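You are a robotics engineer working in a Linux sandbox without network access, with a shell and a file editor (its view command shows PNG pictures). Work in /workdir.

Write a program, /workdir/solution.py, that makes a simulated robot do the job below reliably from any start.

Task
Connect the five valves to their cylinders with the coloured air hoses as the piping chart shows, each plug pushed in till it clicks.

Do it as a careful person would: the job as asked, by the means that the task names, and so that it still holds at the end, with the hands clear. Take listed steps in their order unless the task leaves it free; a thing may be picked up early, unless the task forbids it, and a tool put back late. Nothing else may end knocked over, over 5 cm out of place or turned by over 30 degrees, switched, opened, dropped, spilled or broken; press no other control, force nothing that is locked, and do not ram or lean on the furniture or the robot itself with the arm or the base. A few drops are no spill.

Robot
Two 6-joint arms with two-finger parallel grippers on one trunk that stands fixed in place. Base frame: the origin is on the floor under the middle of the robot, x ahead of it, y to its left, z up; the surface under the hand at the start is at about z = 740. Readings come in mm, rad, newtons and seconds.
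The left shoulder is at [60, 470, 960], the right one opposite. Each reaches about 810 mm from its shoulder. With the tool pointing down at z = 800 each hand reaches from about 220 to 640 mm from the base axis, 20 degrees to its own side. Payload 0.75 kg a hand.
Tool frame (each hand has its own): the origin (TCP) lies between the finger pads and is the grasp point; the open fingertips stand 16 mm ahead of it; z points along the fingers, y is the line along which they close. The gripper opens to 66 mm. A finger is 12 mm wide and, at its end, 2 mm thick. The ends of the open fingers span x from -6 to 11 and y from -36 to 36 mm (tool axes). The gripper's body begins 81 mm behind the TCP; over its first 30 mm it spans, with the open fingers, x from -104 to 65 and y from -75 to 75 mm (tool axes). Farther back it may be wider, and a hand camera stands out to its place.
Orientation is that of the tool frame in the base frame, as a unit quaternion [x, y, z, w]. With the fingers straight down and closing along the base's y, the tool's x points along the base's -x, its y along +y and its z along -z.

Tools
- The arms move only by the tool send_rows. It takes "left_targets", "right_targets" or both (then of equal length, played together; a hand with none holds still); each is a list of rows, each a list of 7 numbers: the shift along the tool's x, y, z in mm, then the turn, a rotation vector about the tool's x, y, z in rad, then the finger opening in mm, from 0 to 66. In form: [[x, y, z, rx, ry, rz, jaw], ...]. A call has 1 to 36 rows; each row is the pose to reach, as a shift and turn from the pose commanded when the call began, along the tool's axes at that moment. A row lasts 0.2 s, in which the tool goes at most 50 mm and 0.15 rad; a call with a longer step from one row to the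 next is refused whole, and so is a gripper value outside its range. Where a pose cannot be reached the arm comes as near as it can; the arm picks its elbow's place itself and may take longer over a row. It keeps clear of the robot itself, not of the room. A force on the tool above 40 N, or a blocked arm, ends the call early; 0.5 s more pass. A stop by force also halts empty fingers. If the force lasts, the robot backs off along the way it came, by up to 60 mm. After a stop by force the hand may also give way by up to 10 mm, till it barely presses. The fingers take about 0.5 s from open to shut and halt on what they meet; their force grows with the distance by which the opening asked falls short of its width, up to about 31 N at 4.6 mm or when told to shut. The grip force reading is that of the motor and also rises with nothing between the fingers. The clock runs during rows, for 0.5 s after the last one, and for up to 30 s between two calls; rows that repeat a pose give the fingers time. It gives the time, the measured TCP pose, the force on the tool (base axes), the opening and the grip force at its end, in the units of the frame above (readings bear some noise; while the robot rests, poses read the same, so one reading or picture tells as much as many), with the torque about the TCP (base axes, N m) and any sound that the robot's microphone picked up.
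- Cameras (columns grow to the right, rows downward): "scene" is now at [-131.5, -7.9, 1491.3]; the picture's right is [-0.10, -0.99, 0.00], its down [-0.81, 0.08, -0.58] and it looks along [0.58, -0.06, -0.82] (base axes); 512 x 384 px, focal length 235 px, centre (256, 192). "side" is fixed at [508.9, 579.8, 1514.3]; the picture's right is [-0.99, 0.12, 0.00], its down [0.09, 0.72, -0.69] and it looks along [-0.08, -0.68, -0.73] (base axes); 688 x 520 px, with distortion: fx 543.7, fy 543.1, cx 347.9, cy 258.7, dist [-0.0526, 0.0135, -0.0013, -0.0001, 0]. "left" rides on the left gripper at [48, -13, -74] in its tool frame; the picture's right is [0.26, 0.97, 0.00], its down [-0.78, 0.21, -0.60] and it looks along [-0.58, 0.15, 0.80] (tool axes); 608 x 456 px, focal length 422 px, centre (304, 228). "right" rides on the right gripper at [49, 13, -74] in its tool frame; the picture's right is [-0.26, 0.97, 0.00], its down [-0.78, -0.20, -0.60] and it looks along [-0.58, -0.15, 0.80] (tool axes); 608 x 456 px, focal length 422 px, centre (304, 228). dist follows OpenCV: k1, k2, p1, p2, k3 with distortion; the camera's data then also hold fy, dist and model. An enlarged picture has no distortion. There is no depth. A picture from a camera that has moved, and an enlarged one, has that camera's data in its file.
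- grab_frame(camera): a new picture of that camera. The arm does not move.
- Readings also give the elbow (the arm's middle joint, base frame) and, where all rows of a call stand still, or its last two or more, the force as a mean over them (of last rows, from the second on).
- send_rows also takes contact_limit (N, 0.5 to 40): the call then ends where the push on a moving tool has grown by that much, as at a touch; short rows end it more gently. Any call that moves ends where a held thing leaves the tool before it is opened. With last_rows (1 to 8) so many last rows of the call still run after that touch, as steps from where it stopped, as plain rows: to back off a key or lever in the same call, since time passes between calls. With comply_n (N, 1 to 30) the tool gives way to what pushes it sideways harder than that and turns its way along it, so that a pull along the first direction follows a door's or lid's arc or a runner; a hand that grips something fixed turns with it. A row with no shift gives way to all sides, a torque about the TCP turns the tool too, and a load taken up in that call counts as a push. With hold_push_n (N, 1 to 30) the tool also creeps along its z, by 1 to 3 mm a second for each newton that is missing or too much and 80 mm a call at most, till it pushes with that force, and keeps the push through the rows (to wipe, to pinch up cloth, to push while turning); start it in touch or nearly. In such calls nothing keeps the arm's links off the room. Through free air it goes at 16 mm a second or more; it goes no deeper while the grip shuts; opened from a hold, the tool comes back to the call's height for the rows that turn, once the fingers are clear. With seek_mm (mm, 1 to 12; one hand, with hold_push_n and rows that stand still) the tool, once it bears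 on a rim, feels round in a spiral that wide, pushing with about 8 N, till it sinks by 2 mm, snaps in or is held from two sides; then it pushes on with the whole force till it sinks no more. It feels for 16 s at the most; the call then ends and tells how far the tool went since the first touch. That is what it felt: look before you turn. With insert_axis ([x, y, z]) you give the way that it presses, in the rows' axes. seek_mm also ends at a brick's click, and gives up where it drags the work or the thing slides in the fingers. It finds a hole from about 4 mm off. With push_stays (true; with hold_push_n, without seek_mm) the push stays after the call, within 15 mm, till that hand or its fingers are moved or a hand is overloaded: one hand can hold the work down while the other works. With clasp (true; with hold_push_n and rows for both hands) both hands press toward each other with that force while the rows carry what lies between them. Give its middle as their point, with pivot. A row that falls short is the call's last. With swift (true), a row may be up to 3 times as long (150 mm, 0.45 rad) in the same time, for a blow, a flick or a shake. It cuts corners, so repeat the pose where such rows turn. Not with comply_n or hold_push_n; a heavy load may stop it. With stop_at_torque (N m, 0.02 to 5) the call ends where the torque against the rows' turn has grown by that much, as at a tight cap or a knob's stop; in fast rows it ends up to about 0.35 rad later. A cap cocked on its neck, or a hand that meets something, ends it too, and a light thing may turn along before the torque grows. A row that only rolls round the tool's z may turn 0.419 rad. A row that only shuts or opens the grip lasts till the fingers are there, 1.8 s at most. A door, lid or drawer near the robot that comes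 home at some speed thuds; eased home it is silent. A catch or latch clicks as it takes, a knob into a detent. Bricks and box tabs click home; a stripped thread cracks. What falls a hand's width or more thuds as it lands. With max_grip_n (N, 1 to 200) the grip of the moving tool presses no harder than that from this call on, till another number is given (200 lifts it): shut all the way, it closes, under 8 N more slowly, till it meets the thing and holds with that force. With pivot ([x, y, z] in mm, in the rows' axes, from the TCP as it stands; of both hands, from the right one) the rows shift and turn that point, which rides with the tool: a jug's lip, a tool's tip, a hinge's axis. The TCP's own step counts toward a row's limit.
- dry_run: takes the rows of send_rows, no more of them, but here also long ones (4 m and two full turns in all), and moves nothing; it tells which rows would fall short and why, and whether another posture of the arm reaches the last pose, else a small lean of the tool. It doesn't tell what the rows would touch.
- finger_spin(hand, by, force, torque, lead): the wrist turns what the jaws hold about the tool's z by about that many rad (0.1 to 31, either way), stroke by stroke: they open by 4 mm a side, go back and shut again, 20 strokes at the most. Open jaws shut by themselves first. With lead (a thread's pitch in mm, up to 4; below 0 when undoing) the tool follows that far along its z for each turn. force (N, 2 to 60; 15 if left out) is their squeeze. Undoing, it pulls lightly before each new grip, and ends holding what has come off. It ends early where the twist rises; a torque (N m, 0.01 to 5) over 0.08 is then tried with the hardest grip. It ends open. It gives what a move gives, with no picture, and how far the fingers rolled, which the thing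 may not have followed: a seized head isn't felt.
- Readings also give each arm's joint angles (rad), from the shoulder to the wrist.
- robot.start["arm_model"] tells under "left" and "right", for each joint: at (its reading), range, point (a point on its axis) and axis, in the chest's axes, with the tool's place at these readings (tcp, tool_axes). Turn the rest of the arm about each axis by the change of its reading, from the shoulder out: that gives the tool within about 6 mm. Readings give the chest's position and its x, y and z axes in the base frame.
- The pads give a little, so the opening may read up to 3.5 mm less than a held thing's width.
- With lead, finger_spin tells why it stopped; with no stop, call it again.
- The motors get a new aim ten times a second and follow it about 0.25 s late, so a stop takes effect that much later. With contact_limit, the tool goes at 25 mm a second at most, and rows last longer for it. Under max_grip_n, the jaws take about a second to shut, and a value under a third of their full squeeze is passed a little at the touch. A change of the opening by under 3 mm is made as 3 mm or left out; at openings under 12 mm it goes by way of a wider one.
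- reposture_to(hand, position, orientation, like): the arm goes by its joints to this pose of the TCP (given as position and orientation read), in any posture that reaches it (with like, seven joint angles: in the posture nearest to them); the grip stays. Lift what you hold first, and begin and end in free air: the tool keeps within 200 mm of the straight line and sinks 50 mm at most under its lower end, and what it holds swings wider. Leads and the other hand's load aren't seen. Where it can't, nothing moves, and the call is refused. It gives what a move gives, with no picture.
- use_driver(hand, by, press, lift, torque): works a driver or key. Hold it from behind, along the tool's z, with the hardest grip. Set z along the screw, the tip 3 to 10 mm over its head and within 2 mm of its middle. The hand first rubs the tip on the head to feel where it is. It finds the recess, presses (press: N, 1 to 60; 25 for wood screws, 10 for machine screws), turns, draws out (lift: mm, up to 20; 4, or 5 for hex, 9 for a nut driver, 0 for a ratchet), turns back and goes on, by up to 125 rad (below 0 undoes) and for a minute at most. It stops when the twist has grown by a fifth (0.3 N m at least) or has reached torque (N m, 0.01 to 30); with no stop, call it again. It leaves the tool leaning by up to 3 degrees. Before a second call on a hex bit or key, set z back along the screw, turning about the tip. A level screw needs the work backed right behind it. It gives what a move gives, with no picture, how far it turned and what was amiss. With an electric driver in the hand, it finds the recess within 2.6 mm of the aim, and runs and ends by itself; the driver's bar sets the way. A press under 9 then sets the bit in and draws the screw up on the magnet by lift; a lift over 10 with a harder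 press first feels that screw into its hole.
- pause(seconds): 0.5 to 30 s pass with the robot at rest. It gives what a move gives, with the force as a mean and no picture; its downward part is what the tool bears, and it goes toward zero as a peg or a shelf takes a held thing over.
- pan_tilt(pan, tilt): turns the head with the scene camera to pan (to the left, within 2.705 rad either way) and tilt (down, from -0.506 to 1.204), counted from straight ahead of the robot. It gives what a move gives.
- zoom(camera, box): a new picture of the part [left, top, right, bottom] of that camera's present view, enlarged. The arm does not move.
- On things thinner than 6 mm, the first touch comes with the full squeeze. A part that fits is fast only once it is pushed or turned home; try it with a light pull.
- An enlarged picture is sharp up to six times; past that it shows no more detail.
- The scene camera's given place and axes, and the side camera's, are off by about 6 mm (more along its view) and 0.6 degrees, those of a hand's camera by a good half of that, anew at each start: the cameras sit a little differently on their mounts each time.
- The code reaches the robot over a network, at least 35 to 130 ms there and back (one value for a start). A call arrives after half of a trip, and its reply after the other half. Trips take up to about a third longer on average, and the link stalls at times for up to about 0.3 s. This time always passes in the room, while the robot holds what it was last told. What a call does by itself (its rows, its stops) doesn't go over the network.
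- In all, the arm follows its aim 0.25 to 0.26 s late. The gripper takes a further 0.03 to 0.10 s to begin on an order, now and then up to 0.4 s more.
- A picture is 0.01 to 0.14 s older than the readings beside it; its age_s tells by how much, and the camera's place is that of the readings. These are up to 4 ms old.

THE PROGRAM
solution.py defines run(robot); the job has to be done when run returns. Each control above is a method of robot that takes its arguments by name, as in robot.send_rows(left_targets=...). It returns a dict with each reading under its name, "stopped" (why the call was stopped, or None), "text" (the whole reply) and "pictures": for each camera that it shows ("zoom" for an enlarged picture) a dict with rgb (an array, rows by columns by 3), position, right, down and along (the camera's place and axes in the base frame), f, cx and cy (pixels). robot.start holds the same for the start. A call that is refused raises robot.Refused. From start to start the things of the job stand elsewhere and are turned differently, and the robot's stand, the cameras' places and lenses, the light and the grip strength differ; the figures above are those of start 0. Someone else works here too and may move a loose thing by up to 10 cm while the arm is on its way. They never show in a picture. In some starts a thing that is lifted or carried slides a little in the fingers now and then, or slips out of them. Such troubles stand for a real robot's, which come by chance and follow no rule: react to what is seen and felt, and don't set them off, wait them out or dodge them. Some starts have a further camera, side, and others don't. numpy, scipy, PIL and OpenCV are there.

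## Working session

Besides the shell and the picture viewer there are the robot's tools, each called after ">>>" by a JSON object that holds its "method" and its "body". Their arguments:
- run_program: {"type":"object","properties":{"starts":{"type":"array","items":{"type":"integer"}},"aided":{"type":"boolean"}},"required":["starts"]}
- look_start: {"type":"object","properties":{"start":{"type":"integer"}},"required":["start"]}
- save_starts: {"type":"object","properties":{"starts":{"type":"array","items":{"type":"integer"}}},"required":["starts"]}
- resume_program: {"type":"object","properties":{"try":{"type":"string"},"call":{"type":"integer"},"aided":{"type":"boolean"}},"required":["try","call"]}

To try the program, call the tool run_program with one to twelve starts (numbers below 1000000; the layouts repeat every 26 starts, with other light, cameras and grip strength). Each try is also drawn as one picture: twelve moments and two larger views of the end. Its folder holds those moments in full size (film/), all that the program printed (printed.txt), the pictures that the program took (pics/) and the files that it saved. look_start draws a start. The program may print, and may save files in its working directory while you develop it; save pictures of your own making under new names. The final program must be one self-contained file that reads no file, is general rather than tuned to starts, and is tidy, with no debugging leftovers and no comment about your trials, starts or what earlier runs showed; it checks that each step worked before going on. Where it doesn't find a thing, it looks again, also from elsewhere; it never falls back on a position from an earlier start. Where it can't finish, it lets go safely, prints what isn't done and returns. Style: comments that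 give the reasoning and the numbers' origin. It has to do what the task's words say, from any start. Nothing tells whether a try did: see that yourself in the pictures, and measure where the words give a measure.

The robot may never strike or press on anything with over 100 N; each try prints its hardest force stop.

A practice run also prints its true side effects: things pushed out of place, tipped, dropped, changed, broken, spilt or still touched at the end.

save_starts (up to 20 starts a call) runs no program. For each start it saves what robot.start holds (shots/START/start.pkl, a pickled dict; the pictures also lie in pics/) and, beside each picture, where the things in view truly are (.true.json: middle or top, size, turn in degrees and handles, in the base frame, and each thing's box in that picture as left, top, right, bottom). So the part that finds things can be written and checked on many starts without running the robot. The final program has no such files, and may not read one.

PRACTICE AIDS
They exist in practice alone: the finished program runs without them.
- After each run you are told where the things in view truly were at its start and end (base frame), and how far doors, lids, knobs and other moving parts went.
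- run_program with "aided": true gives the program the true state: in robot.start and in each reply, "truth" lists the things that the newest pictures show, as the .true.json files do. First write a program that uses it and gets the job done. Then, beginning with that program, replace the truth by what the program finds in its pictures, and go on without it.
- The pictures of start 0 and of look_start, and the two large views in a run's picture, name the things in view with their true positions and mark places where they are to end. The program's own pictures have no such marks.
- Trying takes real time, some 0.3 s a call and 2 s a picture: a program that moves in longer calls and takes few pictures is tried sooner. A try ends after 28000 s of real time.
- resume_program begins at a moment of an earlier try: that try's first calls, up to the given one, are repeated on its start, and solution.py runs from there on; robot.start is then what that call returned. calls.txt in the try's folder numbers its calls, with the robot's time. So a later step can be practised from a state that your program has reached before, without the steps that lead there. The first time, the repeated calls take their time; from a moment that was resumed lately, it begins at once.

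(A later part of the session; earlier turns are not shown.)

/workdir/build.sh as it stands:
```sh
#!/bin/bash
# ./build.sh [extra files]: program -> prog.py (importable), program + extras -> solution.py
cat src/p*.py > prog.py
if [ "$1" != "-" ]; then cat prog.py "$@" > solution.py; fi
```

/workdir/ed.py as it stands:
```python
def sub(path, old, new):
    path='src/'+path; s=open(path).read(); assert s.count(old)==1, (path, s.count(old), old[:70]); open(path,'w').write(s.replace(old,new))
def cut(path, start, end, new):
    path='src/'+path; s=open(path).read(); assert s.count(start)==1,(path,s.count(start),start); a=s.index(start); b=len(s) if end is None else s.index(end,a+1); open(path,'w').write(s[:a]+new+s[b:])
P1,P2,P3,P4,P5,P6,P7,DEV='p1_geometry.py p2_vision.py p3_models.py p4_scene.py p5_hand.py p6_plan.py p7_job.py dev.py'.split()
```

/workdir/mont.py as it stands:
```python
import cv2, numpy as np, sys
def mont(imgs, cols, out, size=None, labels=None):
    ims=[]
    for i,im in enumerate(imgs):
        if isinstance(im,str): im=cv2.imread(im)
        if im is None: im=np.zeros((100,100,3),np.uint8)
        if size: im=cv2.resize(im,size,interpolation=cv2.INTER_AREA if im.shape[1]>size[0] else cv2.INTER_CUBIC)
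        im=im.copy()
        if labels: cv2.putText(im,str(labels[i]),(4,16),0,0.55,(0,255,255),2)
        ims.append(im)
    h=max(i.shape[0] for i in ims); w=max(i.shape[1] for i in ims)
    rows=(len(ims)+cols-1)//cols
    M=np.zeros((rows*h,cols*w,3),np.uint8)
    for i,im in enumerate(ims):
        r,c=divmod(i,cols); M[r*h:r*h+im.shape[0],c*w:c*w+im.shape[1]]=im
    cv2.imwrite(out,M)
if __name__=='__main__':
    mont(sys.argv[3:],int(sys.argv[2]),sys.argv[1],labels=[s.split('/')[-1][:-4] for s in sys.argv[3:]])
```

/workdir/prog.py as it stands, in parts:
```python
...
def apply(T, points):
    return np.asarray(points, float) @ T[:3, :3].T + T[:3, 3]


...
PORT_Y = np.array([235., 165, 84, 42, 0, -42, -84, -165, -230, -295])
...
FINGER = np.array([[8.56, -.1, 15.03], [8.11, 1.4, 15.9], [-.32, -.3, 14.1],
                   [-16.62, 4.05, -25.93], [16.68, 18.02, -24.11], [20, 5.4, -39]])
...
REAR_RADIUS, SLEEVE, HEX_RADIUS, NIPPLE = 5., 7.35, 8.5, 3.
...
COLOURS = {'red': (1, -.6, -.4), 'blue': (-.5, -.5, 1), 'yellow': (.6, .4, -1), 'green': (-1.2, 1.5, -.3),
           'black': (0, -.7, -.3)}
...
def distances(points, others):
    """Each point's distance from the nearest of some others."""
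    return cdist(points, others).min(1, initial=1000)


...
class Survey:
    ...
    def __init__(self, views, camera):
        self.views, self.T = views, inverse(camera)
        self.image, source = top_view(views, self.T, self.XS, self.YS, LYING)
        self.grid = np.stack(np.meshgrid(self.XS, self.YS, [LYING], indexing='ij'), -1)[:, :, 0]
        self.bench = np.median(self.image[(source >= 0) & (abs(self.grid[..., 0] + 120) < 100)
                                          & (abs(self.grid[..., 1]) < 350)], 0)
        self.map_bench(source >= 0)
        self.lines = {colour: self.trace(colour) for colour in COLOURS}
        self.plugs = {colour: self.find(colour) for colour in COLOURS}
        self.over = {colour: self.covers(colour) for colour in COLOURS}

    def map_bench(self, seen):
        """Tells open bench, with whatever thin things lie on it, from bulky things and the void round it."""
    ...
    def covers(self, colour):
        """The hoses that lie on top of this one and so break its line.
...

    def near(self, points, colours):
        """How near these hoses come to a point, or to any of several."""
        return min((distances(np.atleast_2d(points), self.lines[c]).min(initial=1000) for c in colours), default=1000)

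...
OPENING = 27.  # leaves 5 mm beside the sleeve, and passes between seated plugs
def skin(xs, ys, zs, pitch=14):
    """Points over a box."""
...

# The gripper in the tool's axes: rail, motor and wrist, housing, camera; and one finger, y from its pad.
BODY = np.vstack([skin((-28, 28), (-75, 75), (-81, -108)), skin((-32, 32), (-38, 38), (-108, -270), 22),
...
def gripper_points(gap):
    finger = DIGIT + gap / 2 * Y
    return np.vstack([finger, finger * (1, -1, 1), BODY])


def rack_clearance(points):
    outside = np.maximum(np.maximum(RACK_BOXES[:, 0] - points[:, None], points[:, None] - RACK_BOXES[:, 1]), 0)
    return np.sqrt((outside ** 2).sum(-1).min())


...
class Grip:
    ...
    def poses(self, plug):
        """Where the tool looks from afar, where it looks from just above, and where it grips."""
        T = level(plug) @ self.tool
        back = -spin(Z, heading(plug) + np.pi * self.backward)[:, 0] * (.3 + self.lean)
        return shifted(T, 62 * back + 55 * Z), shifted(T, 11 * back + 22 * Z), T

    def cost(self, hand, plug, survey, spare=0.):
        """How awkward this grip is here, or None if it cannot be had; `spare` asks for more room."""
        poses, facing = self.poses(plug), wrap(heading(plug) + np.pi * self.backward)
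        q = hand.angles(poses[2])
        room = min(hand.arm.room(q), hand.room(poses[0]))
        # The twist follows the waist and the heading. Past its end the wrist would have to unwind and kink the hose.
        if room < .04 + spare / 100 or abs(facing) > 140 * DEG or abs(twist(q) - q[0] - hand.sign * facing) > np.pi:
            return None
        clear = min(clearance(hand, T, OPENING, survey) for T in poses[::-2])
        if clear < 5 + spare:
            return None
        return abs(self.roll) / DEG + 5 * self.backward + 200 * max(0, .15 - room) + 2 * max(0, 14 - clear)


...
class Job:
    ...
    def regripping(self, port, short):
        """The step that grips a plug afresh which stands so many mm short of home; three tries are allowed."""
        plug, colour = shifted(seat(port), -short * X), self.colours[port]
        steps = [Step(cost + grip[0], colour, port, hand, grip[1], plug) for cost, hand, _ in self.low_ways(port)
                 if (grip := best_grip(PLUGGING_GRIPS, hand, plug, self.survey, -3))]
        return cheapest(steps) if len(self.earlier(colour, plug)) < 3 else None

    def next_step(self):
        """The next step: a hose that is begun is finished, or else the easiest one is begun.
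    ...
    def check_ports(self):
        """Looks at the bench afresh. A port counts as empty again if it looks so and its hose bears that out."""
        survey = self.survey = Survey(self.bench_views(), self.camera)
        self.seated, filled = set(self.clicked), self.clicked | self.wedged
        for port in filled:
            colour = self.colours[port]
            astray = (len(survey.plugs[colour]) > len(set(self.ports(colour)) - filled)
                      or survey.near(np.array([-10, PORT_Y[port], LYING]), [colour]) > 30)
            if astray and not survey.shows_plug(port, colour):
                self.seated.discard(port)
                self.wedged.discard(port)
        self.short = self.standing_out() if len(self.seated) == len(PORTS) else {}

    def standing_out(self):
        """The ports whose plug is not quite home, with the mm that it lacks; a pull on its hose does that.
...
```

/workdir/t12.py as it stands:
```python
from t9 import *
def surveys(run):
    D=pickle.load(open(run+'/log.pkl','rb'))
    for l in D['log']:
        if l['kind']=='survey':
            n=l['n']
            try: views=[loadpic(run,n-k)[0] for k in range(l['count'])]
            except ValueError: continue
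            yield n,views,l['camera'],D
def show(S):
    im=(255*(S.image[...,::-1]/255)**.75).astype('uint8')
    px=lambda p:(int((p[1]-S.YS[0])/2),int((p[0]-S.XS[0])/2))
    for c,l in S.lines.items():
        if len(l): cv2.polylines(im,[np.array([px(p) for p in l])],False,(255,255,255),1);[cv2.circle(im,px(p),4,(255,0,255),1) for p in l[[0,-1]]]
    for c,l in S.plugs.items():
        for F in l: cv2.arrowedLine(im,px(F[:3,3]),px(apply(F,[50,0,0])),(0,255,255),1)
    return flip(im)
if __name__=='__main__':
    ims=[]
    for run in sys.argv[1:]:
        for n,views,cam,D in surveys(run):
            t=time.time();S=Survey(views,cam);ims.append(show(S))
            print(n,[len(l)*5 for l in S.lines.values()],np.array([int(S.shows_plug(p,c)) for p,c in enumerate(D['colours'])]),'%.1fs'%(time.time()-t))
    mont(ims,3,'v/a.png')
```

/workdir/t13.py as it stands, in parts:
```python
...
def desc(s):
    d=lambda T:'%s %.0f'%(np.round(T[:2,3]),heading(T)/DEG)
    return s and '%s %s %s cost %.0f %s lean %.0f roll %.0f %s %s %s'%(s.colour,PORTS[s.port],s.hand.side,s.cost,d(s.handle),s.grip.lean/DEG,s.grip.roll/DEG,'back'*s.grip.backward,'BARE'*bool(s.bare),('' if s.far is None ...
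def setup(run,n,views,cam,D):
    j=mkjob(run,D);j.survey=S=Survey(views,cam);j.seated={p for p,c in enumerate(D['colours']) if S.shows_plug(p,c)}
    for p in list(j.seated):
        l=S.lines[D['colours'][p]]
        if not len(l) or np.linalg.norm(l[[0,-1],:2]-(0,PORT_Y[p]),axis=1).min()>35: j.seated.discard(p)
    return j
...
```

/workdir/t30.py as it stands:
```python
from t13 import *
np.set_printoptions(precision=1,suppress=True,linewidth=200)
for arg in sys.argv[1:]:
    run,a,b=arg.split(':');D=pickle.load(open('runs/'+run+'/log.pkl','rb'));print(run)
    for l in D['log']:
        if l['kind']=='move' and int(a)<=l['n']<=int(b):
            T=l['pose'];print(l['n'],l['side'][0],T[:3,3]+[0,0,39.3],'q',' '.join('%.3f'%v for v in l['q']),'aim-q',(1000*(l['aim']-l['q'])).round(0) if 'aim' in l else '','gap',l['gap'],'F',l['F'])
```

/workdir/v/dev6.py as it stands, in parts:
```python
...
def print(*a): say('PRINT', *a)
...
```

```bash
cd /workdir; grep -h DEPTHS runs/038_*/dev.txt | cut -c1-110; ./sum.sh runs/038_* | grep -v '^$' | sed 's/ !PULL -\?[0-9]*//' | grep -v "c-\?[0-9]* PLUG\( far \[[-0-9 ]*\]\)\?\( x\)\? + OK\( !out {}\)\?$" | cut -c1-140
```

```text
[573 899s] DEPTHS [-1.  -0.3 -1.9 -0.3  0.1 -1.9  0.   0.4 -1.5  0.2]
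[600 938s] DEPTHS [-1.  -0.3 -2.  -0.2  0.1 -0.4  0.1  0.4 -1.5  0.1]
[627 978s] DEPTHS [-1.  -0.2 -0.2 -0.2  0.  -0.4 -0.   0.4 -1.4  0.2]
[654 1018s] DEPTHS [-1.  -0.2 -0.2 -0.3  0.1 -0.3  0.1  0.4  0.1  0.3]
[846 1237s] DEPTHS [-2.7 -0.1 -0.2 -2.5 -0.1  0.2 -1.6 -0.   0.3  0.2]
[873 1278s] DEPTHS [-0.7 -0.1 -0.2 -2.5 -0.1  0.2 -1.6 -0.   0.3  0.2]
[900 1320s] DEPTHS [-0.7 -0.1 -0.2 -1.  -0.1  0.3 -1.7 -0.   0.3  0.2]
[926 1355s] DEPTHS [-0.6 -0.1 -0.2 -1.  -0.1  0.2 -0.8 -0.1  0.3  0.2]
[884 1287s] DEPTHS [-3.  -0.1 -0.7 -3.5 -0.5  0.7 -0.6 -1.6  0.1  0.5]
[911 1323s] DEPTHS [-0.5 -0.1 -0.6 -3.5 -0.5  0.8 -0.6 -1.7  0.1  0.5]
[938 1359s] DEPTHS [-0.6 -0.1 -0.6 -1.4 -0.5  0.8 -0.7 -1.6  0.1  0.5]
[696 1073s] DEPTHS [-0.9 -0.  -0.2 -1.1  0.2  0.4 -1.6  0.5 -1.8  0.8]
[723 1116s] DEPTHS [-0.8  0.  -0.2 -1.   0.2  0.4 -0.4  0.4 -1.8  0.9]
[750 1159s] DEPTHS [-0.8  0.1 -0.2 -1.1  0.3  0.3 -0.4  0.5  0.2  0.7]
[777 1201s] DEPTHS [-0.9  0.1 -0.2 -0.8  0.2  0.4 -0.4  0.5  0.3  0.8]
[587 920s] DEPTHS [ 0.3 -1.7 -0.1 -0.7 -0.5 -1.   0.2  0.4 -0.2  0.5]
[616 963s] DEPTHS [ 0.3 -0.1 -0.2 -0.7 -0.4 -1.   0.1  0.3 -0.3  0.6]
[731 1073s] DEPTHS [ 0.5 -0.1 -1.9  0.1 -0.  -1.3 -0.2  0.1 -0.1  0.1]
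[759 1115s] DEPTHS [ 0.4 -0.1 -0.1  0.  -0.  -1.3 -0.1  0.1 -0.   0.1]
[786 1156s] DEPTHS [ 0.5 -0.1 -0.1  0.1 -0.1 -0.6 -0.1  0.1 -0.   0.3]
[662 1023s] DEPTHS [ 0.1 -0.6 -2.1 -0.6  0.1 -1.7 -0.2 -0.   0.4 -1.5]
[689 1065s] DEPTHS [ 0.1 -0.7 -0.4 -0.8 -0.1 -1.7 -0.2 -0.   0.4 -1.4]
[716 1107s] DEPTHS [ 0.1 -0.7 -0.5 -0.6  0.  -0.3 -0.2 -0.   0.4 -1.5]
[743 1150s] DEPTHS [ 0.1 -0.6 -0.4 -0.6  0.  -0.3 -0.2 -0.   0.4  0.2]
[718 1120s] DEPTHS [-0.  -1.3 -0.3  0.1 -1.   0.  -0.3 -1.9 -0.5  0.6]
[745 1160s] DEPTHS [-0.  -1.3 -0.3  0.1 -1.1  0.  -0.3 -0.6 -0.4  0.5]
[682 1044s] DEPTHS [ 0.2 -2.4 -0.6  0.2 -2.6  0.1 -0.4  0.1 -1.8 -0.1]
[709 1087s] DEPTHS [ 0.2 -0.4 -0.6  0.2 -2.6  0.  -0.4  0.1 -1.9 -0.2]
[736 1129s] DEPTHS [ 0.2 -0.4 -0.6  0.2 -0.7  0.  -0.4  0.1 -1.8 -0.2]
[763 1171s] DEPTHS [ 0.1 -0.4 -0.5  0.2 -0.6  0.  -0.4  0.2 -0.2 -0.2]
[620 965s] DEPTHS [ 0.2 -1.3 -0.2 -0.3 -0.2 -1.7 -0.3  0.3 -1.1  0.4]
[648 1007s] DEPTHS [ 0.2 -1.3 -0.2 -0.2 -0.3 -0.6 -0.4  0.3 -1.1  0.3]
[803 1265s] DEPTHS [-0.1  0.1 -1.4 -0.5 -0.6 -2.5 -0.6 -0.1  0.4 -0.2]
[830 1307s] DEPTHS [-0.  -0.  -1.5 -0.5 -0.6 -1.  -0.5 -0.2  0.2  0.2]
[856 1349s] DEPTHS [-0.1 -0.  -0.1 -0.6 -0.6 -1.  -0.5 -0.2  0.3  0. ]
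[681 1045s] DEPTHS [-0.1  0.1  0.1 -2.7 -0.4  0.   0.2 -1.4  0.3  0.4]
[709 1089s] DEPTHS [-0.1  0.1  0.  -0.1 -0.4  0.   0.1 -1.6  0.3  0.4]
[737 1131s] DEPTHS [-0.1  0.2 -0.  -0.  -0.4  0.  -0.  -0.   0.2  0.5]
== runs/038_start107
211 R black LIFT [-151 -379] -73 l40 r0 cr 0.00 c-188 PLUG x OK
448 L yellow C [-43 238] 84 l20 r-18 cr 1.00 c380 STOP !stopped in row 2 (left hand): the arm was blo
469 R yellow L2 [-132 -199] -103 l40 r0 cr 1.00 c348 PLUG far [-150 -175] STOP OK
525 R yellow C [-171 -178] -75 l40 r0 cr 1.00 c-70 PLUG + OK !out {2: 1, 5: 1, 8: 1}
573 R black D [-10 -42 0] 0 l40 r0 HOME cr 0 c0 x OK !out {2: 1, 8: 1}
600 L red A [-11 84 0] 0 l40 r0 HOME cr 0 c10 x OK !out {8: 1}
627 R green L4 [-10 -230 0] 0 l40 r0 HOME cr 0 c16 x OK !out {}
== runs/038_start142
33 R green E [-53 -108] -97 l0 r-18 back cr 0.00 c-57 LAY [-141 -108] -97 
56 R green E [-139 -109] -101 l40 r0 cr 0.80 c0 !something is in the way of a finger
84 R green E [-142 -109] -105 l20 r0 cr 0.71 c5 !something is in the way of a finger
107 R green E [-105 16] -111 l0 r0 BARE cr 0.00 c73 LAY [-167 -63] -111 
  PIN left red [-189 262 -31] yaw 101 pitch 0 lean 20 roll 0 cost 0
222 R green L4 [-188 -414] -81 l40 r0 cr 0.00 c-194 PLUG x x + OK
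372 R black LIFT [-192 -369] -78 l40 r0 cr 0.00 c-187 PLUG x x x + OK
  PIN right yellow [-96 -407 -31] yaw -74 pitch 0 lean 20 roll 0 cost 0
777 R yellow C [-168 -178] -79 l40 r0 cr 1.00 c-70 PLUG x + OK !out {0: 2, 3: 2, 6: 1}
846 L red L1 [-11 235 0] 0 l40 r0 HOME cr 0 c0 x OK !out {3: 2, 6: 1}
873 R blue B [-11 42 0] 0 l40 r0 HOME cr 0 c0 x OK !out {6: 1}
900 R green E [-10 -84 0] 0 l40 r0 HOME cr 0 c0 x OK !out {}
== runs/038_start148
33 L red A [-139 133] 95 l0 r0 cr 0.00 c176 LAY [-141 293] 95 
114 L red L1 [-197 385] 79 l40 r0 cr 0.00 c-199 PLUG x x + OK
351 R black LIFT [-194 -383] -83 l40 r0 cr 0.00 c-194 PLUG x x + OK
442 L yellow C [-70 117] 91 l0 r-18 cr 0.00 c236 LAY [-115 157] 66 
466 L yellow C [-146 75] 69 l0 r0 BARE cr 0.00 c224 LAY [-193 115] 44 
590 R yellow L2 [-101 -202] -53 l40 r0 cr 0.00 c275 PLUG far [-150 -175] x x x x x x STOP !the plug does not go in LAY [-120 165] 70 
837 L yellow L2 [-175 337] 77 l40 r0 cr 0.00 c-200 PLUG + OK !out {0: 2, 3: 3}
884 L red L1 [-11 235 0] 0 l40 r0 HOME cr 0 c0 x OK !out {3: 3, 7: 1}
911 R blue B [-12 42 0] 0 l40 r0 HOME cr 0 c0 x OK !out {}
== runs/038_start158
33 R green E [-92 -216] -87 l40 r0 cr 0.00 c69 PLUG far [-150 -424] x x + OK
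291 L yellow C [-69 126] 96 l0 r-18 cr 0.00 c167 LAY [-115 166] 71 
410 R yellow C [-60 -273] -66 l40 r0 cr 0.55 c239 !something is in the way of a finger
439 L yellow C [-122 63] 88 l0 r0 BARE cr 0.00 c170 LAY [-219 63] 88 
466 L yellow C [-246 148] 106 l20 r0 cr 0.62 c196 LAY [-141 268] 106 
649 R blue L3 [-213 -289] -88 l40 r0 cr 0.00 c-200 PLUG + OK !out {6: 1, 8: 1}
696 R green E [-10 -84 0] 0 l40 r0 HOME cr 0 c0 x OK !out {8: 1}
723 R green L4 [-10 -230 0] 0 l40 r0 HOME cr 0 c0 x OK !out {3: 1}
750 L blue B [-10 42 0] 0 l40 r0 HOME cr 0 c10 x OK !out {}
== runs/038_start159
445 L yellow C [-41 196] 78 l20 r-18 cr 0.00 c322 LAY [-115 196] 53 
537 L yellow L2 [-181 334] 80 l40 r0 cr 0.00 c-200 PLUG + OK !out {1: 1}
587 L yellow L2 [-10 165 0] 0 l40 r0 HOME cr 0 c0 x OK !out {}
== runs/038_start166
33 L yellow C [-34 316] 89 l0 r0 back cr 0.00 c-73 LAY [-115 316] 89 
201 R green L4 [-144 -422] -69 l40 r0 cr 0.00 c-200 PLUG x x + OK
284 L red A [-123 199] 91 l40 r-24 cr 0.00 c171 !something is in the way of a finger
307 L red A [-110 201] 88 l20 r0 cr 0.42 c94 LAY [-167 241] 88 
435 R blue B [-247 -154] -98 l40 r0 cr 0.83 c315 !something is in the way of a finger
460 R blue B [-246 -155] -93 l20 r0 cr 1.00 c213 LAY [-193 -235] -93 
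537 R blue L3 [-168 -301] -68 l40 r0 cr 0.43 c-144 !something is in the way of a finger
560 R blue L3 [-170 -301] -73 l20 r0 cr 0.57 c-102 LAY [-115 -261] -73 
682 R black LIFT [-165 -377] -74 l40 r0 cr 0.00 c-194 PLUG + OK !out {2: 1, 5: 1}
731 L red A [-11 84 0] 0 l40 r0 HOME cr 0 c0 x OK !out {5: 1}
759 R black D [-10 -42 0] 0 l40 r0 HOME cr 0 c0 x OK !out {}
== runs/038_start169
33 L yellow C [-93 203] 96 l20 r0 cr 0.00 c83 LAY [-115 283] 96 
160 L red A [-114 90] 104 l0 r0 cr 0.00 c138 LAY [-115 130] 54 
182 R red A [-31 -281] -59 l40 r18 cr 0.00 c74 LAY [-72 -213] -59 
205 L red A [-119 195] 64 l40 r0 cr 0.50 c49 !something is in the way of a finger
234 R red A [-97 -229] -69 l20 r0 cr 0.00 c99 LAY [-117 -178] -69 
615 R blue L3 [-187 -295] -82 l40 r0 cr 0.00 c-200 PLUG + OK !out {2: 1, 5: 1, 9: 1}
662 L red A [-10 84 0] 0 l40 r0 HOME cr 0 c0 x OK !out {5: 1, 9: 1}
689 R black D [-10 -42 0] 0 l40 r0 HOME cr 0 c0 x OK !out {9: 1}
716 R black LIFT [-10 -295 0] 0 l40 r0 HOME cr 0 c19 x OK !out {}
== runs/038_start20
85 R green L4 [-180 -410] -75 l40 r0 cr 0.00 c-188 PLUG !the plug sits badly in the fingers LAY [-178 -407] -76 
110 R green L4 [-183 -410] -77 l20 r0 cr 0.00 c-137 LAY [-141 -370] -77 
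176 L red A [-158 272] 102 l20 r0 cr 0.00 c208 LAY [-167 352] 102 
318 R black D [-173 -237] -81 l40 r0 cr 0.23 c230 !something is in the way of a finger
342 R black D [-186 -239] -86 l20 r0 cr 0.71 c173 LAY [-141 -279] -86 
519 R yellow C [-140 -179] -78 l40 r0 cr 1.00 c-70 PLUG !the plug sits badly in the fingers LAY [-141 -175 -28] -76 
546 R yellow C [-137 -185] -86 l20 r0 cr 1.00 c-63 LAY [-219 -105] -86 
668 R blue L3 [-197 -285] -80 l40 r0 cr 0.00 c-194 PLUG + OK !out {7: 1}
718 R blue L3 [-10 -165 0] 0 l40 r0 HOME cr 0 c13 x OK !out {}
== runs/038_start22
33 L yellow C [-25 163] 72 l0 r36 back cr 0.00 c205 LAY [-115 203] 72 
330 R black LIFT [-168 -377] -72 l40 r0 cr 0.00 c-194 PLUG x x + OK
419 L red A [-131 100] 94 l0 r0 cr 0.00 c254 LAY [-115 140] 44 
442 L red A [-121 156] 66 l20 r0 cr 1.00 c197 LAY [-115 356] 66 
636 R blue L3 [-195 -295] -84 l40 r0 cr 0.00 c-200 PLUG + OK !out {1: 2, 4: 2, 8: 1}
682 L yellow L2 [-11 165 0] 0 l40 r0 HOME cr 0 c0 x OK !out {4: 2, 8: 1}
709 R yellow C [-11 0 0] 0 l40 r0 HOME cr 0 c0 x OK !out {8: 1}
736 R green L4 [-10 -230 0] 0 l40 r0 HOME cr 0 c4 x OK !out {}
== runs/038_start55
90 L red L1 [-200 405] 78 l40 r12 cr 0.00 c-179 PLUG x x + OK
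540 R yellow C [-174 -171] -75 l40 r0 cr 1.00 c-70 !the fingers shut to 17 mm LAY [-173 -169] -76 
569 R yellow C [-163 -194] -80 l40 r0 cr 1.00 c-70 PLUG + OK !out {5: 1}
620 R black D [-10 -42 0] 0 l40 r0 HOME cr 0 c0 x OK !out {}
== runs/038_start57
  PIN left blue [-188 271 -31] yaw 90 pitch 0 lean 20 roll 0 cost 0
102 R black LIFT [-180 -377] -78 l40 r0 cr 0.00 c-188 PLUG x !out of reach LAY [-178 -378] -78 
156 R black LIFT [-179 -376] -78 l20 r0 cr 0.00 c-135 LAY [-219 -336] -78 
225 R blue B [-217 -177] -101 l40 r0 cr 0.00 c200 PLUG far [-150 -298] x x + OK
359 L green E [-122 213] 90 l0 r0 cr 0.00 c216 LAY [-122 158] 90 
478 L red A [-109 121] 89 l0 r0 cr 0.32 c190 LAY [-115 241] 89 
617 L yellow C [-82 155] 85 l0 r0 cr 0.00 c266 LAY [-115 195] 60 
641 L yellow C [-123 205] 83 l40 r-24 cr 0.00 c146 PLUG far [-150 340] STOP x + OK
758 L yellow L2 [-215 333] 86 l40 r0 cr 0.00 c-200 PLUG + OK !out {5: 2}
803 R black D [-11 -42 0] 0 l40 r0 HOME cr 0 c0 x OK !out {2: 1}
830 L red A [-10 84 0] 0 l40 r0 HOME cr 0 c10 x OK !out {}
== runs/038_start58
  PIN left red [-87 292 -31] yaw 101 pitch 0 lean 20 roll 0 cost 5
153 L yellow C [-44 284] 70 l40 r-12 cr 0.00 c165 PLUG far [-150 340] x x + OK
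298 L red A [-88 291] 99 l0 r0 back cr 0.00 c154 LAY [-115 331] 99 
422 R black D [-197 -330] -87 l40 r0 cr 0.00 c209 PLUG far [-150 -382] x x + OK
632 R blue L3 [-177 -293] -78 l40 r0 cr 0.00 c-200 PLUG + OK !out {3: 2, 7: 1}
681 R blue B [-12 42 0] 0 l40 r0 HOME cr 0 c0 x OK !out {7: 1}
709 R blue L3 [-10 -165 0] 0 l40 r0 HOME cr 0 c0 x OK !out {}
```

```bash
cd /workdir && awk -F'[][ ]' '$2>=448 && $2<=470' runs/038_start107/dev.txt | grep -v "     tip" | cut -c1-220; python3 t30.py 038_start107:455:469; ls runs/038_start107/d04[4-6]*; python3 mont.py v/a.png 2 runs/038_start107/d04[4-6]*
```

```text
[448 704s] TAKE left yellow VALVE C [-43.2 238.  -31.3] yaw 84 pitch 0.0 lean 20 roll -18   crowd 1.00 cost 380
[450 715s]     search share 0.86 x [ 4.1 -2.8 -0.8] [-20.   -1.3  -2.1]
[450 715s]  spot [-40.  241.7 -32.1] yaw 82 pitch 1.3 moved [ 3.2  3.8 -0.8]
[452 718s]     search share 0.93 x [-0.1  0.1  0.2] [-20.4   0.3  -0.2]
[452 718s]  spot [-40.1 241.7 -31.9] yaw 82 pitch 1.0 moved [-0.1 -0.1  0.2]
[462 728s] STOPPED stopped in row 2 (left hand): the arm was blocked (hand on something outside); the commanded pose is now the measured one
[462 728s] PRINT Setback with the yellow hose: stopped in row 2 (left hand): the arm was blocked (hand on something outside); the commanded pose is now the measured one
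[469 737s] TAKE right yellow LANE 2 [-132.7 -199.1  -31.3] yaw -103 pitch 0.0 lean 40 roll 0   crowd 1.00 cost 348
038_start107
455 l [-48.3 226.1  28.2] q 0.817 0.876 1.259 -0.578 1.037 2.576 aim-q [-31.  -5.  -5.  -7.  -1.   5.] gap 27.0 F [1.8, -12.1, 5.3]
456 l [-47.9 226.8  26.5] q 0.815 0.872 1.274 -0.585 1.016 2.574 aim-q [-45.  -8.  -1.  -6.   2.   3.] gap 27.0 F [2.9, -15.2, 4.4]
457 l [-48.  227.1  25.8] q 0.814 0.868 1.286 -0.588 1.002 2.569 aim-q [-58.  -8.   5.  -9.  -0.   5.] gap 27.0 F [0.6, -15.4, 5.8]
458 l [-48.1 227.7  25.6] q 0.812 0.860 1.302 -0.592 0.983 2.564 aim-q [-69.  -5.   3. -10.   4.   5.] gap 27.0 F [0.0, -16.6, 7.5]
459 l [-48.3 228.6  25.5] q 0.810 0.853 1.318 -0.597 0.967 2.559 aim-q [-81.  -1.  -2.  -9.   8.   5.] gap 27.0 F [-1.0, -16.9, 7.0]
460 l [-48.  228.4  25.3] q 0.810 0.853 1.319 -0.597 0.963 2.553 aim-q [-92.  -1.   3. -13.   2.   4.] gap 26.5 F [-6.8, -15.0, 8.4]
461 l [-48.  228.2  24.1] q 0.809 0.851 1.325 -0.597 0.951 2.546 aim-q [-103.   -2.    4.  -16.    4.    5.] gap 26.7 F [-4.3, -17.7, 7.8]
463 l [-49.6 226.5  23.8] q 0.812 0.847 1.335 -0.599 0.939 2.536 aim-q [ -0. -21.  -6.  -3.   1.   0.] gap 26.7 F [-0.2, -0.7, -0.2]
464 l [-49.6 226.5  23.9] q 0.811 0.847 1.335 -0.597 0.939 2.536 aim-q [  0. -20.  -6.  -5.   1.   0.] gap 26.7 F [0.8, -1.1, 1.0]
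465 l [-60.9 229.1  64. ] q 0.825 0.745 1.380 -0.571 1.002 2.512 aim-q [  3. -37.  -6.   2.   6. -12.] gap 26.7 F [7.9, -7.2, -5.5]
466 l [-204.3  509.8  262.2] q 0.136 -0.366 2.148 0.009 1.192 -0.042 aim-q [  5. -25.  14.  -0.  -8.   5.] gap 26.7 F [6.7, -0.6, 0.7]
runs/038_start107/d0448_survey.jpg
runs/038_start107/d0450_spot.jpg
runs/038_start107/d0452_spot.jpg
runs/038_start107/d0469_survey.jpg
```

View /workdir/v/a.png

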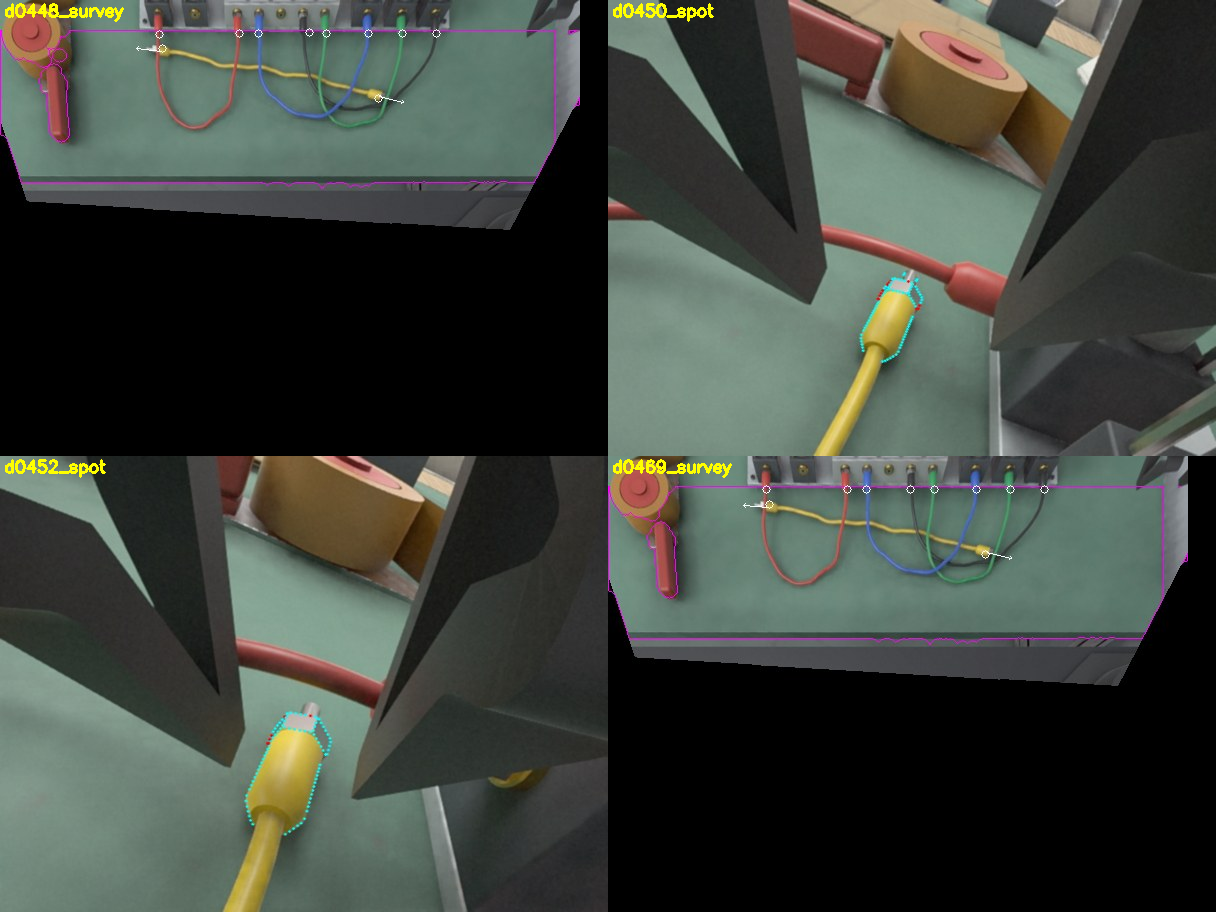

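```bash
cd /workdir && awk -F'[][ ]' '$2>=590 && $2<=790' runs/038_start148/dev.txt | grep  "push\|STOP\|felt\|PLUG\|align tip \[ \?-[78]\." | cut -c1-200; echo; awk -F'[][ ]' '$2>=118 && $2<=146' runs/038_start57/dev.txt | cut -c1-170 | tail -22
```

```text
[602 921s] PLUG yellow LANE 2 24.0 far [-150.  -175.   -31.3]
[603 921s]  felt held [ 3.3 -0.   9.6] lean 40.6 skew -0.2 share 0.89
[626 970s]   push False f 5.0 depth 0.4 lag0 -47
[644 988s]   push False f 5.0 depth -0.1 lag0 -48
[664 1008s]   push False f 11.0 depth 1.4 lag0 -97
[682 1026s]   push False f 5.0 depth 2.0 lag0 -46
[700 1044s]   push False f 5.0 depth 1.7 lag0 -46
[720 1064s]   push False f 11.0 depth 0.4 lag0 -95
[733 1076s]   align tip [-7.2  0.3  2.4] dir -0.2 1.0 held [ 4.  -0.1  9.5] lean 28.6 skew -0.4 share 0.94 rack True fix [-1.2 -0.4 -0.4] [-0.4 -0.5 -0.5]
[745 1091s] STOPPED stopped in row 3 (right hand): the force on the tool passed its limit at 40 N (the readings are from after the stop); the commanded pose is now the measured one
[779 1143s] PLUG yellow VALVE C -24.0 far [-150.   340.   -31.3]
[780 1143s]  felt held [ 2.4  0.  10.6] lean 38.6 skew 0.0 share 0.90

[130 234s]      tip [ 0.9 -0.7 -1.4] dir 0.1 -0.1 f 5.0 F [-9.2 -1.   1.7] lag [ -6  -8 -18   1   9  -7]
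[130 234s]   push False f 5.0 depth 0.9 lag0 -6
[131 235s]      tip [ 1.  -0.6 -1.3] dir -0.0 -0.0 f  F [ 2.3  0.6 -2.4] lag [  1 -14  -5   6   3 -10]
[132 236s]      tip [-2.9 -1.2 -1.3] dir -0.1 0.1 f  F [ 5.5  2.6 -5.3] lag [  3 -24  -1   2   2  -5]
[133 237s]      tip [-11.2  -2.6  -1. ] dir -0.2 0.2 f  F [ 6.7  1.9 -6.1] lag [  7 -24   5  -1   9   5]
[134 239s]      tip [-62.1   1.    2.6] dir 0.1 0.2 f  F [ 4.3  0.8 -7.1] lag [ -2 -20   1   0   3   3]
[135 239s]     search share 0.82 x [ 0.1 -0.1  1.1] [23.6 -8.5 -0.3]
[135 239s]   align tip [-61.8   2.4   6.7] dir 1.0 8.6 held [ 7.4 -0.   7.4] lean 38.9 skew -0.3 share 0.82 rack True fix [-1.   0.2 -0.5] [ 0.   0.  -0.2]
[136 242s]      tip [-46.5   0.9   0.9] dir 0.3 0.2 f  F [-5.6 -2.5  2.5] lag [ -6   0 -16  12  -5 -12]
[137 243s]      tip [-34.    1.1   0.3] dir 0.3 0.1 f  F [-5.2 -2.   3.3] lag [-2 -5 -8  3  1 -4]
[138 244s]      tip [-25.4   0.2   0.4] dir 0.4 0.1 f  F [-5.8 -1.8  2. ] lag [ -3  -6 -10   7  -1  -7]
[139 245s]      tip [-17.8  -1.2   0.1] dir 0.2 0.2 f  F [-5.5 -2.4  3. ] lag [  0  -7 -10  13  -1 -13]
[140 245s]     search share 0.81 x [-0.1 -0.   0. ] [23.2 -3.9 -0.2]
[140 245s]   align tip [-18.4  -1.6   1.2] dir 1.2 3.9 held [ 7.8 -0.   7.7] lean 35.1 skew -0.2 share 0.81 rack True fix [-0.6  1.  -0.2] [ 0.1 -0.  -0.2]
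[141 247s]      tip [-61.3  -1.5   0.4] dir -0.2 -0.2 f  F [ 6.   2.4 -6.3] lag [  8 -26   5  -2   3   2]
[142 247s]     search share 0.75 x [ 0.6 -0.1 -0.2] [22.9 -0.4 -0.2]
[142 247s]   align tip [-61.2  -1.4   0.3] dir -0.3 -0.2 held [7.8 0.  7.7] lean 35.0 skew -0.2 share 0.75 rack True fix [-0.6  0.9 -0.1] [ 0.1 -0.  -0.2]
[142 247s] PRINT Setback with the black hose: out of reach
[143 249s]      tip [-60.8  -0.2   0.6] dir -0.2 -0.0 f  F [1.5 0.2 0. ] lag [ -2 -13  -4   5   1  -9]
[144 250s]      tip [-80.3   1.3   1.6] dir 0.1 -0.1 f  F [ 5.8  3.4 -4.7] lag [ -2 -19   5 -21   5  24]
[144 250s] LAY [-178.5 -378.6  -33.3] yaw -78 pitch 1.6 
[145 257s]   carried [-179.7 -372.3   -4.1] err [-0.4  2.1  0.2] F [-1.   0.4  2.8]
```

```bash
cd /workdir && cp -r src old/src_038 && python3 - <<'EOF'
from ed import *
sub(P4,'''        self.over = {colour: self.covers(colour) for colour in COLOURS}
''','''        self.over = {colour: self.covers(colour) for colour in COLOURS}
        self.seated = set()  # the ports that hold a plug, which the job knows best
''')
sub(P4,'''    def near(self, points, colours):''','''    def under_plugs(self, points):
        """Whether points coming down from above would have met a seated plug, or its hose's first stiff 30 mm."""
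        stubs = np.reshape([(x, PORT_Y[port]) for port in self.seated for x in range(-60, 0, 4)], (-1, 2))
        return (distances(stubs, points[points[:, 2] < 5, :2]) < SLEEVE).any()

    def near(self, points, colours):''')
sub(P6,'''        if clear < 5 + spare:
''','''        if clear < 5 + spare or survey.under_plugs(apply(poses[2], gripper_points(OPENING))):
''')
sub(P7,'''        self.short = self.standing_out()''','''        survey.seated = self.seated
        self.short = self.standing_out()''')
EOF
./build.sh - && cat > t47.py <<'EOF'
from t13 import *
for run in sys.argv[1:]:
    for n,views,cam,D in surveys(run):
        j=setup(run,n,views,cam,D)
        if not j.seated: continue
        if len(j.seated)==10:
            a=[desc(j.regripping(p,2)) for p in range(10)];j.survey.seated=j.seated;b=[desc(j.regripping(p,2)) for p in range(10)]
            print(run,'regrip same',a==b, all(b));break
        a=desc(j.next_step());j.survey.seated=j.seated;b=desc(j.next_step())
        if a!=b: print(run,n,'\n  ',a,'\n  ',b,flush=True)
EOF
(timeout 560 python3 t47.py runs/038_start{107,148,158,159,22,20} > v/o1.txt & timeout 560 python3 t47.py runs/038_start{142,166,169,55,57,58} > v/o2.txt; wait); cat v/o1.txt v/o2.txt
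```

```text
runs/038_start107 448 
   yellow VALVE C left cost 380 [-43. 238.] 84 lean 20 roll -18   -> [-115.  198.] 59 
   yellow LANE 2 right cost 469 [-133. -199.] -103 lean 40 roll 0   far [-150. -175.]
runs/038_start107 469 
   yellow VALVE C left cost 382 [-43. 239.] 85 lean 20 roll -18   -> [-115.  199.] 60 
   yellow LANE 2 right cost 468 [-133. -199.] -104 lean 40 roll 0   far [-150. -175.]
runs/038_start107 regrip same True True
runs/038_start148 regrip same True True
runs/038_start158 regrip same True True
runs/038_start159 regrip same True True
runs/038_start22 regrip same True True
runs/038_start20 342 
   yellow LANE 2 right cost 247 [-111. -137.] -103 lean 40 roll 0   far [-125. -180.] 
   blue VALVE B right cost 260 [-259. -136.] -94 lean 40 roll 0   far [-175. -293.]
runs/038_start20 365 
   yellow LANE 2 right cost 157 [-111. -137.] -103 lean 40 roll 0   far [-125. -180.] 
   black VALVE D right cost 165 [-142. -280.] -90 lean 40 roll 0   far [-150. -382.]
runs/038_start20 462 
   yellow LANE 2 right cost 253 [-111. -137.] -104 lean 40 roll 0   far [-150. -175.] 
   blue VALVE B right cost 254 [-259. -136.] -94 lean 40 roll 0   far [-175. -293.]
runs/038_start20 regrip same True True
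runs/038_start142 regrip same True True
runs/038_start166 regrip same True True
runs/038_start169 regrip same True True
runs/038_start55 regrip same True True
runs/038_start57 regrip same True True
runs/038_start58 regrip same True True
```

```bash
cd /workdir && python3 - <<'EOF'
from ed import *
sub(P4,"first stiff 30 mm","stiff first 15 mm")
sub(P4,"range(-60, 0, 4)","range(-46, 0, 4)")
EOF
./build.sh - && (timeout 560 python3 t47.py runs/038_start107 > v/o1.txt & timeout 560 python3 t47.py runs/038_start20 > v/o2.txt; wait); cat v/o1.txt v/o2.txt; awk 'length>120 {print FILENAME":"FNR": "length}' src/p*.py
```

```text
runs/038_start107 448 
   yellow VALVE C left cost 380 [-43. 238.] 84 lean 20 roll -18   -> [-115.  198.] 59 
   yellow LANE 2 right cost 469 [-133. -199.] -103 lean 40 roll 0   far [-150. -175.]
runs/038_start107 469 
   yellow VALVE C left cost 382 [-43. 239.] 85 lean 20 roll -18   -> [-115.  199.] 60 
   yellow LANE 2 right cost 468 [-133. -199.] -104 lean 40 roll 0   far [-150. -175.]
runs/038_start107 regrip same True True
runs/038_start20 342 
   yellow LANE 2 right cost 247 [-111. -137.] -103 lean 40 roll 0   far [-125. -180.] 
   yellow LANE 2 right cost 259 [-111. -137.] -103 lean 40 roll 12   far [-125. -180.]
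runs/038_start20 365 
   yellow LANE 2 right cost 157 [-111. -137.] -103 lean 40 roll 0   far [-125. -180.] 
   black VALVE D right cost 165 [-142. -280.] -90 lean 40 roll 0   far [-150. -382.]
runs/038_start20 462 
   yellow LANE 2 right cost 253 [-111. -137.] -104 lean 40 roll 0   far [-150. -175.] 
   blue VALVE B right cost 254 [-259. -136.] -94 lean 40 roll 0   far [-175. -293.]
runs/038_start20 regrip same True True
src/p4_scene.py:178: 122
src/p4_scene.py:203: 122
src/p4_scene.py:213: 121
src/p5_hand.py:180: 123
src/p6_plan.py:138: 125
src/p7_job.py:187: 121
src/p7_job.py:510: 121
```

```bash
cd /workdir && python3 - <<'EOF'
from ed import *
cut(P6,"# The gripper in the tool's axes","def rack_clearance",'''# The gripper in the tool's axes: rail, motor and wrist, housing, camera; a finger's edges and its root, y from its pad.
BODY = np.vstack([skin((-28, 28), (-75, 75), (-81, -108)), skin((-32, 32), (-38, 38), (-108, -270), 22),
                  skin((-105, -28), (-22, 22), (-97, -138)), skin((38, 65), (-25, 25), (-72, -98))])
BLADE = np.vstack([FINGER[:3] + (FINGER[[5, 4, 3]] - FINGER[:3]) * share for share in np.arange(0, 1.1, .25)])
DIGIT = np.vstack([BLADE, skin((-24, 28), (0, 36), (-45, -81), 18)])


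def pair(finger, gap):
    """The same points of both fingers."""
    finger = finger + gap / 2 * Y
    return np.vstack([finger, finger * (1, -1, 1)])


def gripper_points(gap):
    return np.vstack([pair(DIGIT, gap), BODY])


''')
sub(P6,"apply(poses[2], gripper_points(OPENING))","apply(poses[2], pair(BLADE, OPENING))")
sub(P4,"stiff first 15 mm","stiff first 25 mm")
sub(P4,"range(-46, 0, 4)","range(-56, 0, 4)")
EOF
./build.sh - && (timeout 560 python3 t47.py runs/038_start107 > v/o1.txt & timeout 560 python3 t47.py runs/038_start20 > v/o2.txt; wait); cat v/o1.txt v/o2.txt; awk 'length>120 {print FILENAME":"FNR": "$0}' src/p*.py
```

```text
runs/038_start107 448 
   yellow VALVE C left cost 380 [-43. 238.] 84 lean 20 roll -18   -> [-115.  198.] 59 
   yellow LANE 2 right cost 469 [-133. -199.] -103 lean 40 roll 0   far [-150. -175.]
runs/038_start107 469 
   yellow VALVE C left cost 382 [-43. 239.] 85 lean 20 roll -18   -> [-115.  199.] 60 
   yellow LANE 2 right cost 468 [-133. -199.] -104 lean 40 roll 0   far [-150. -175.]
runs/038_start107 regrip same True True
runs/038_start20 regrip same True True
src/p4_scene.py:178:         grown = lambda colours, size: cv2.dilate(np.uint8(sum(self.hoses[c] for c in colours)), np.ones((size, size))) > 0
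src/p4_scene.py:203:         line = np.array([np.average(points[near], 0, own[near] + .01) for near in tree.query_ball_point(points[path], 9)])
src/p4_scene.py:213:         return {c: line[(distances(line, self.lines[c]) < 6) & (np.argmin(ranks, 0) == i)] for i, c in enumerate(others)}
src/p5_hand.py:180:             rows = [[*map(float, numbers(origin @ self.arm.pose(aim))), float(self.jaw)] for aim in aims[first:first + 36]]
src/p6_plan.py:143:         if room > .04 and clear > 2 and abs(end - start).max() < np.pi and (hand.held is None or not unwinds(hand.q, start)):
src/p7_job.py:187:         """The pads give by some 1.5 mm on the 15 mm sleeve. A hose that rests on others sits higher, where they part."""
src/p7_job.py:510:                         return Step(then.cost + 40 + cost / 2 + grip_cost, colour, port, hand, grip, handle, bare, place)
```

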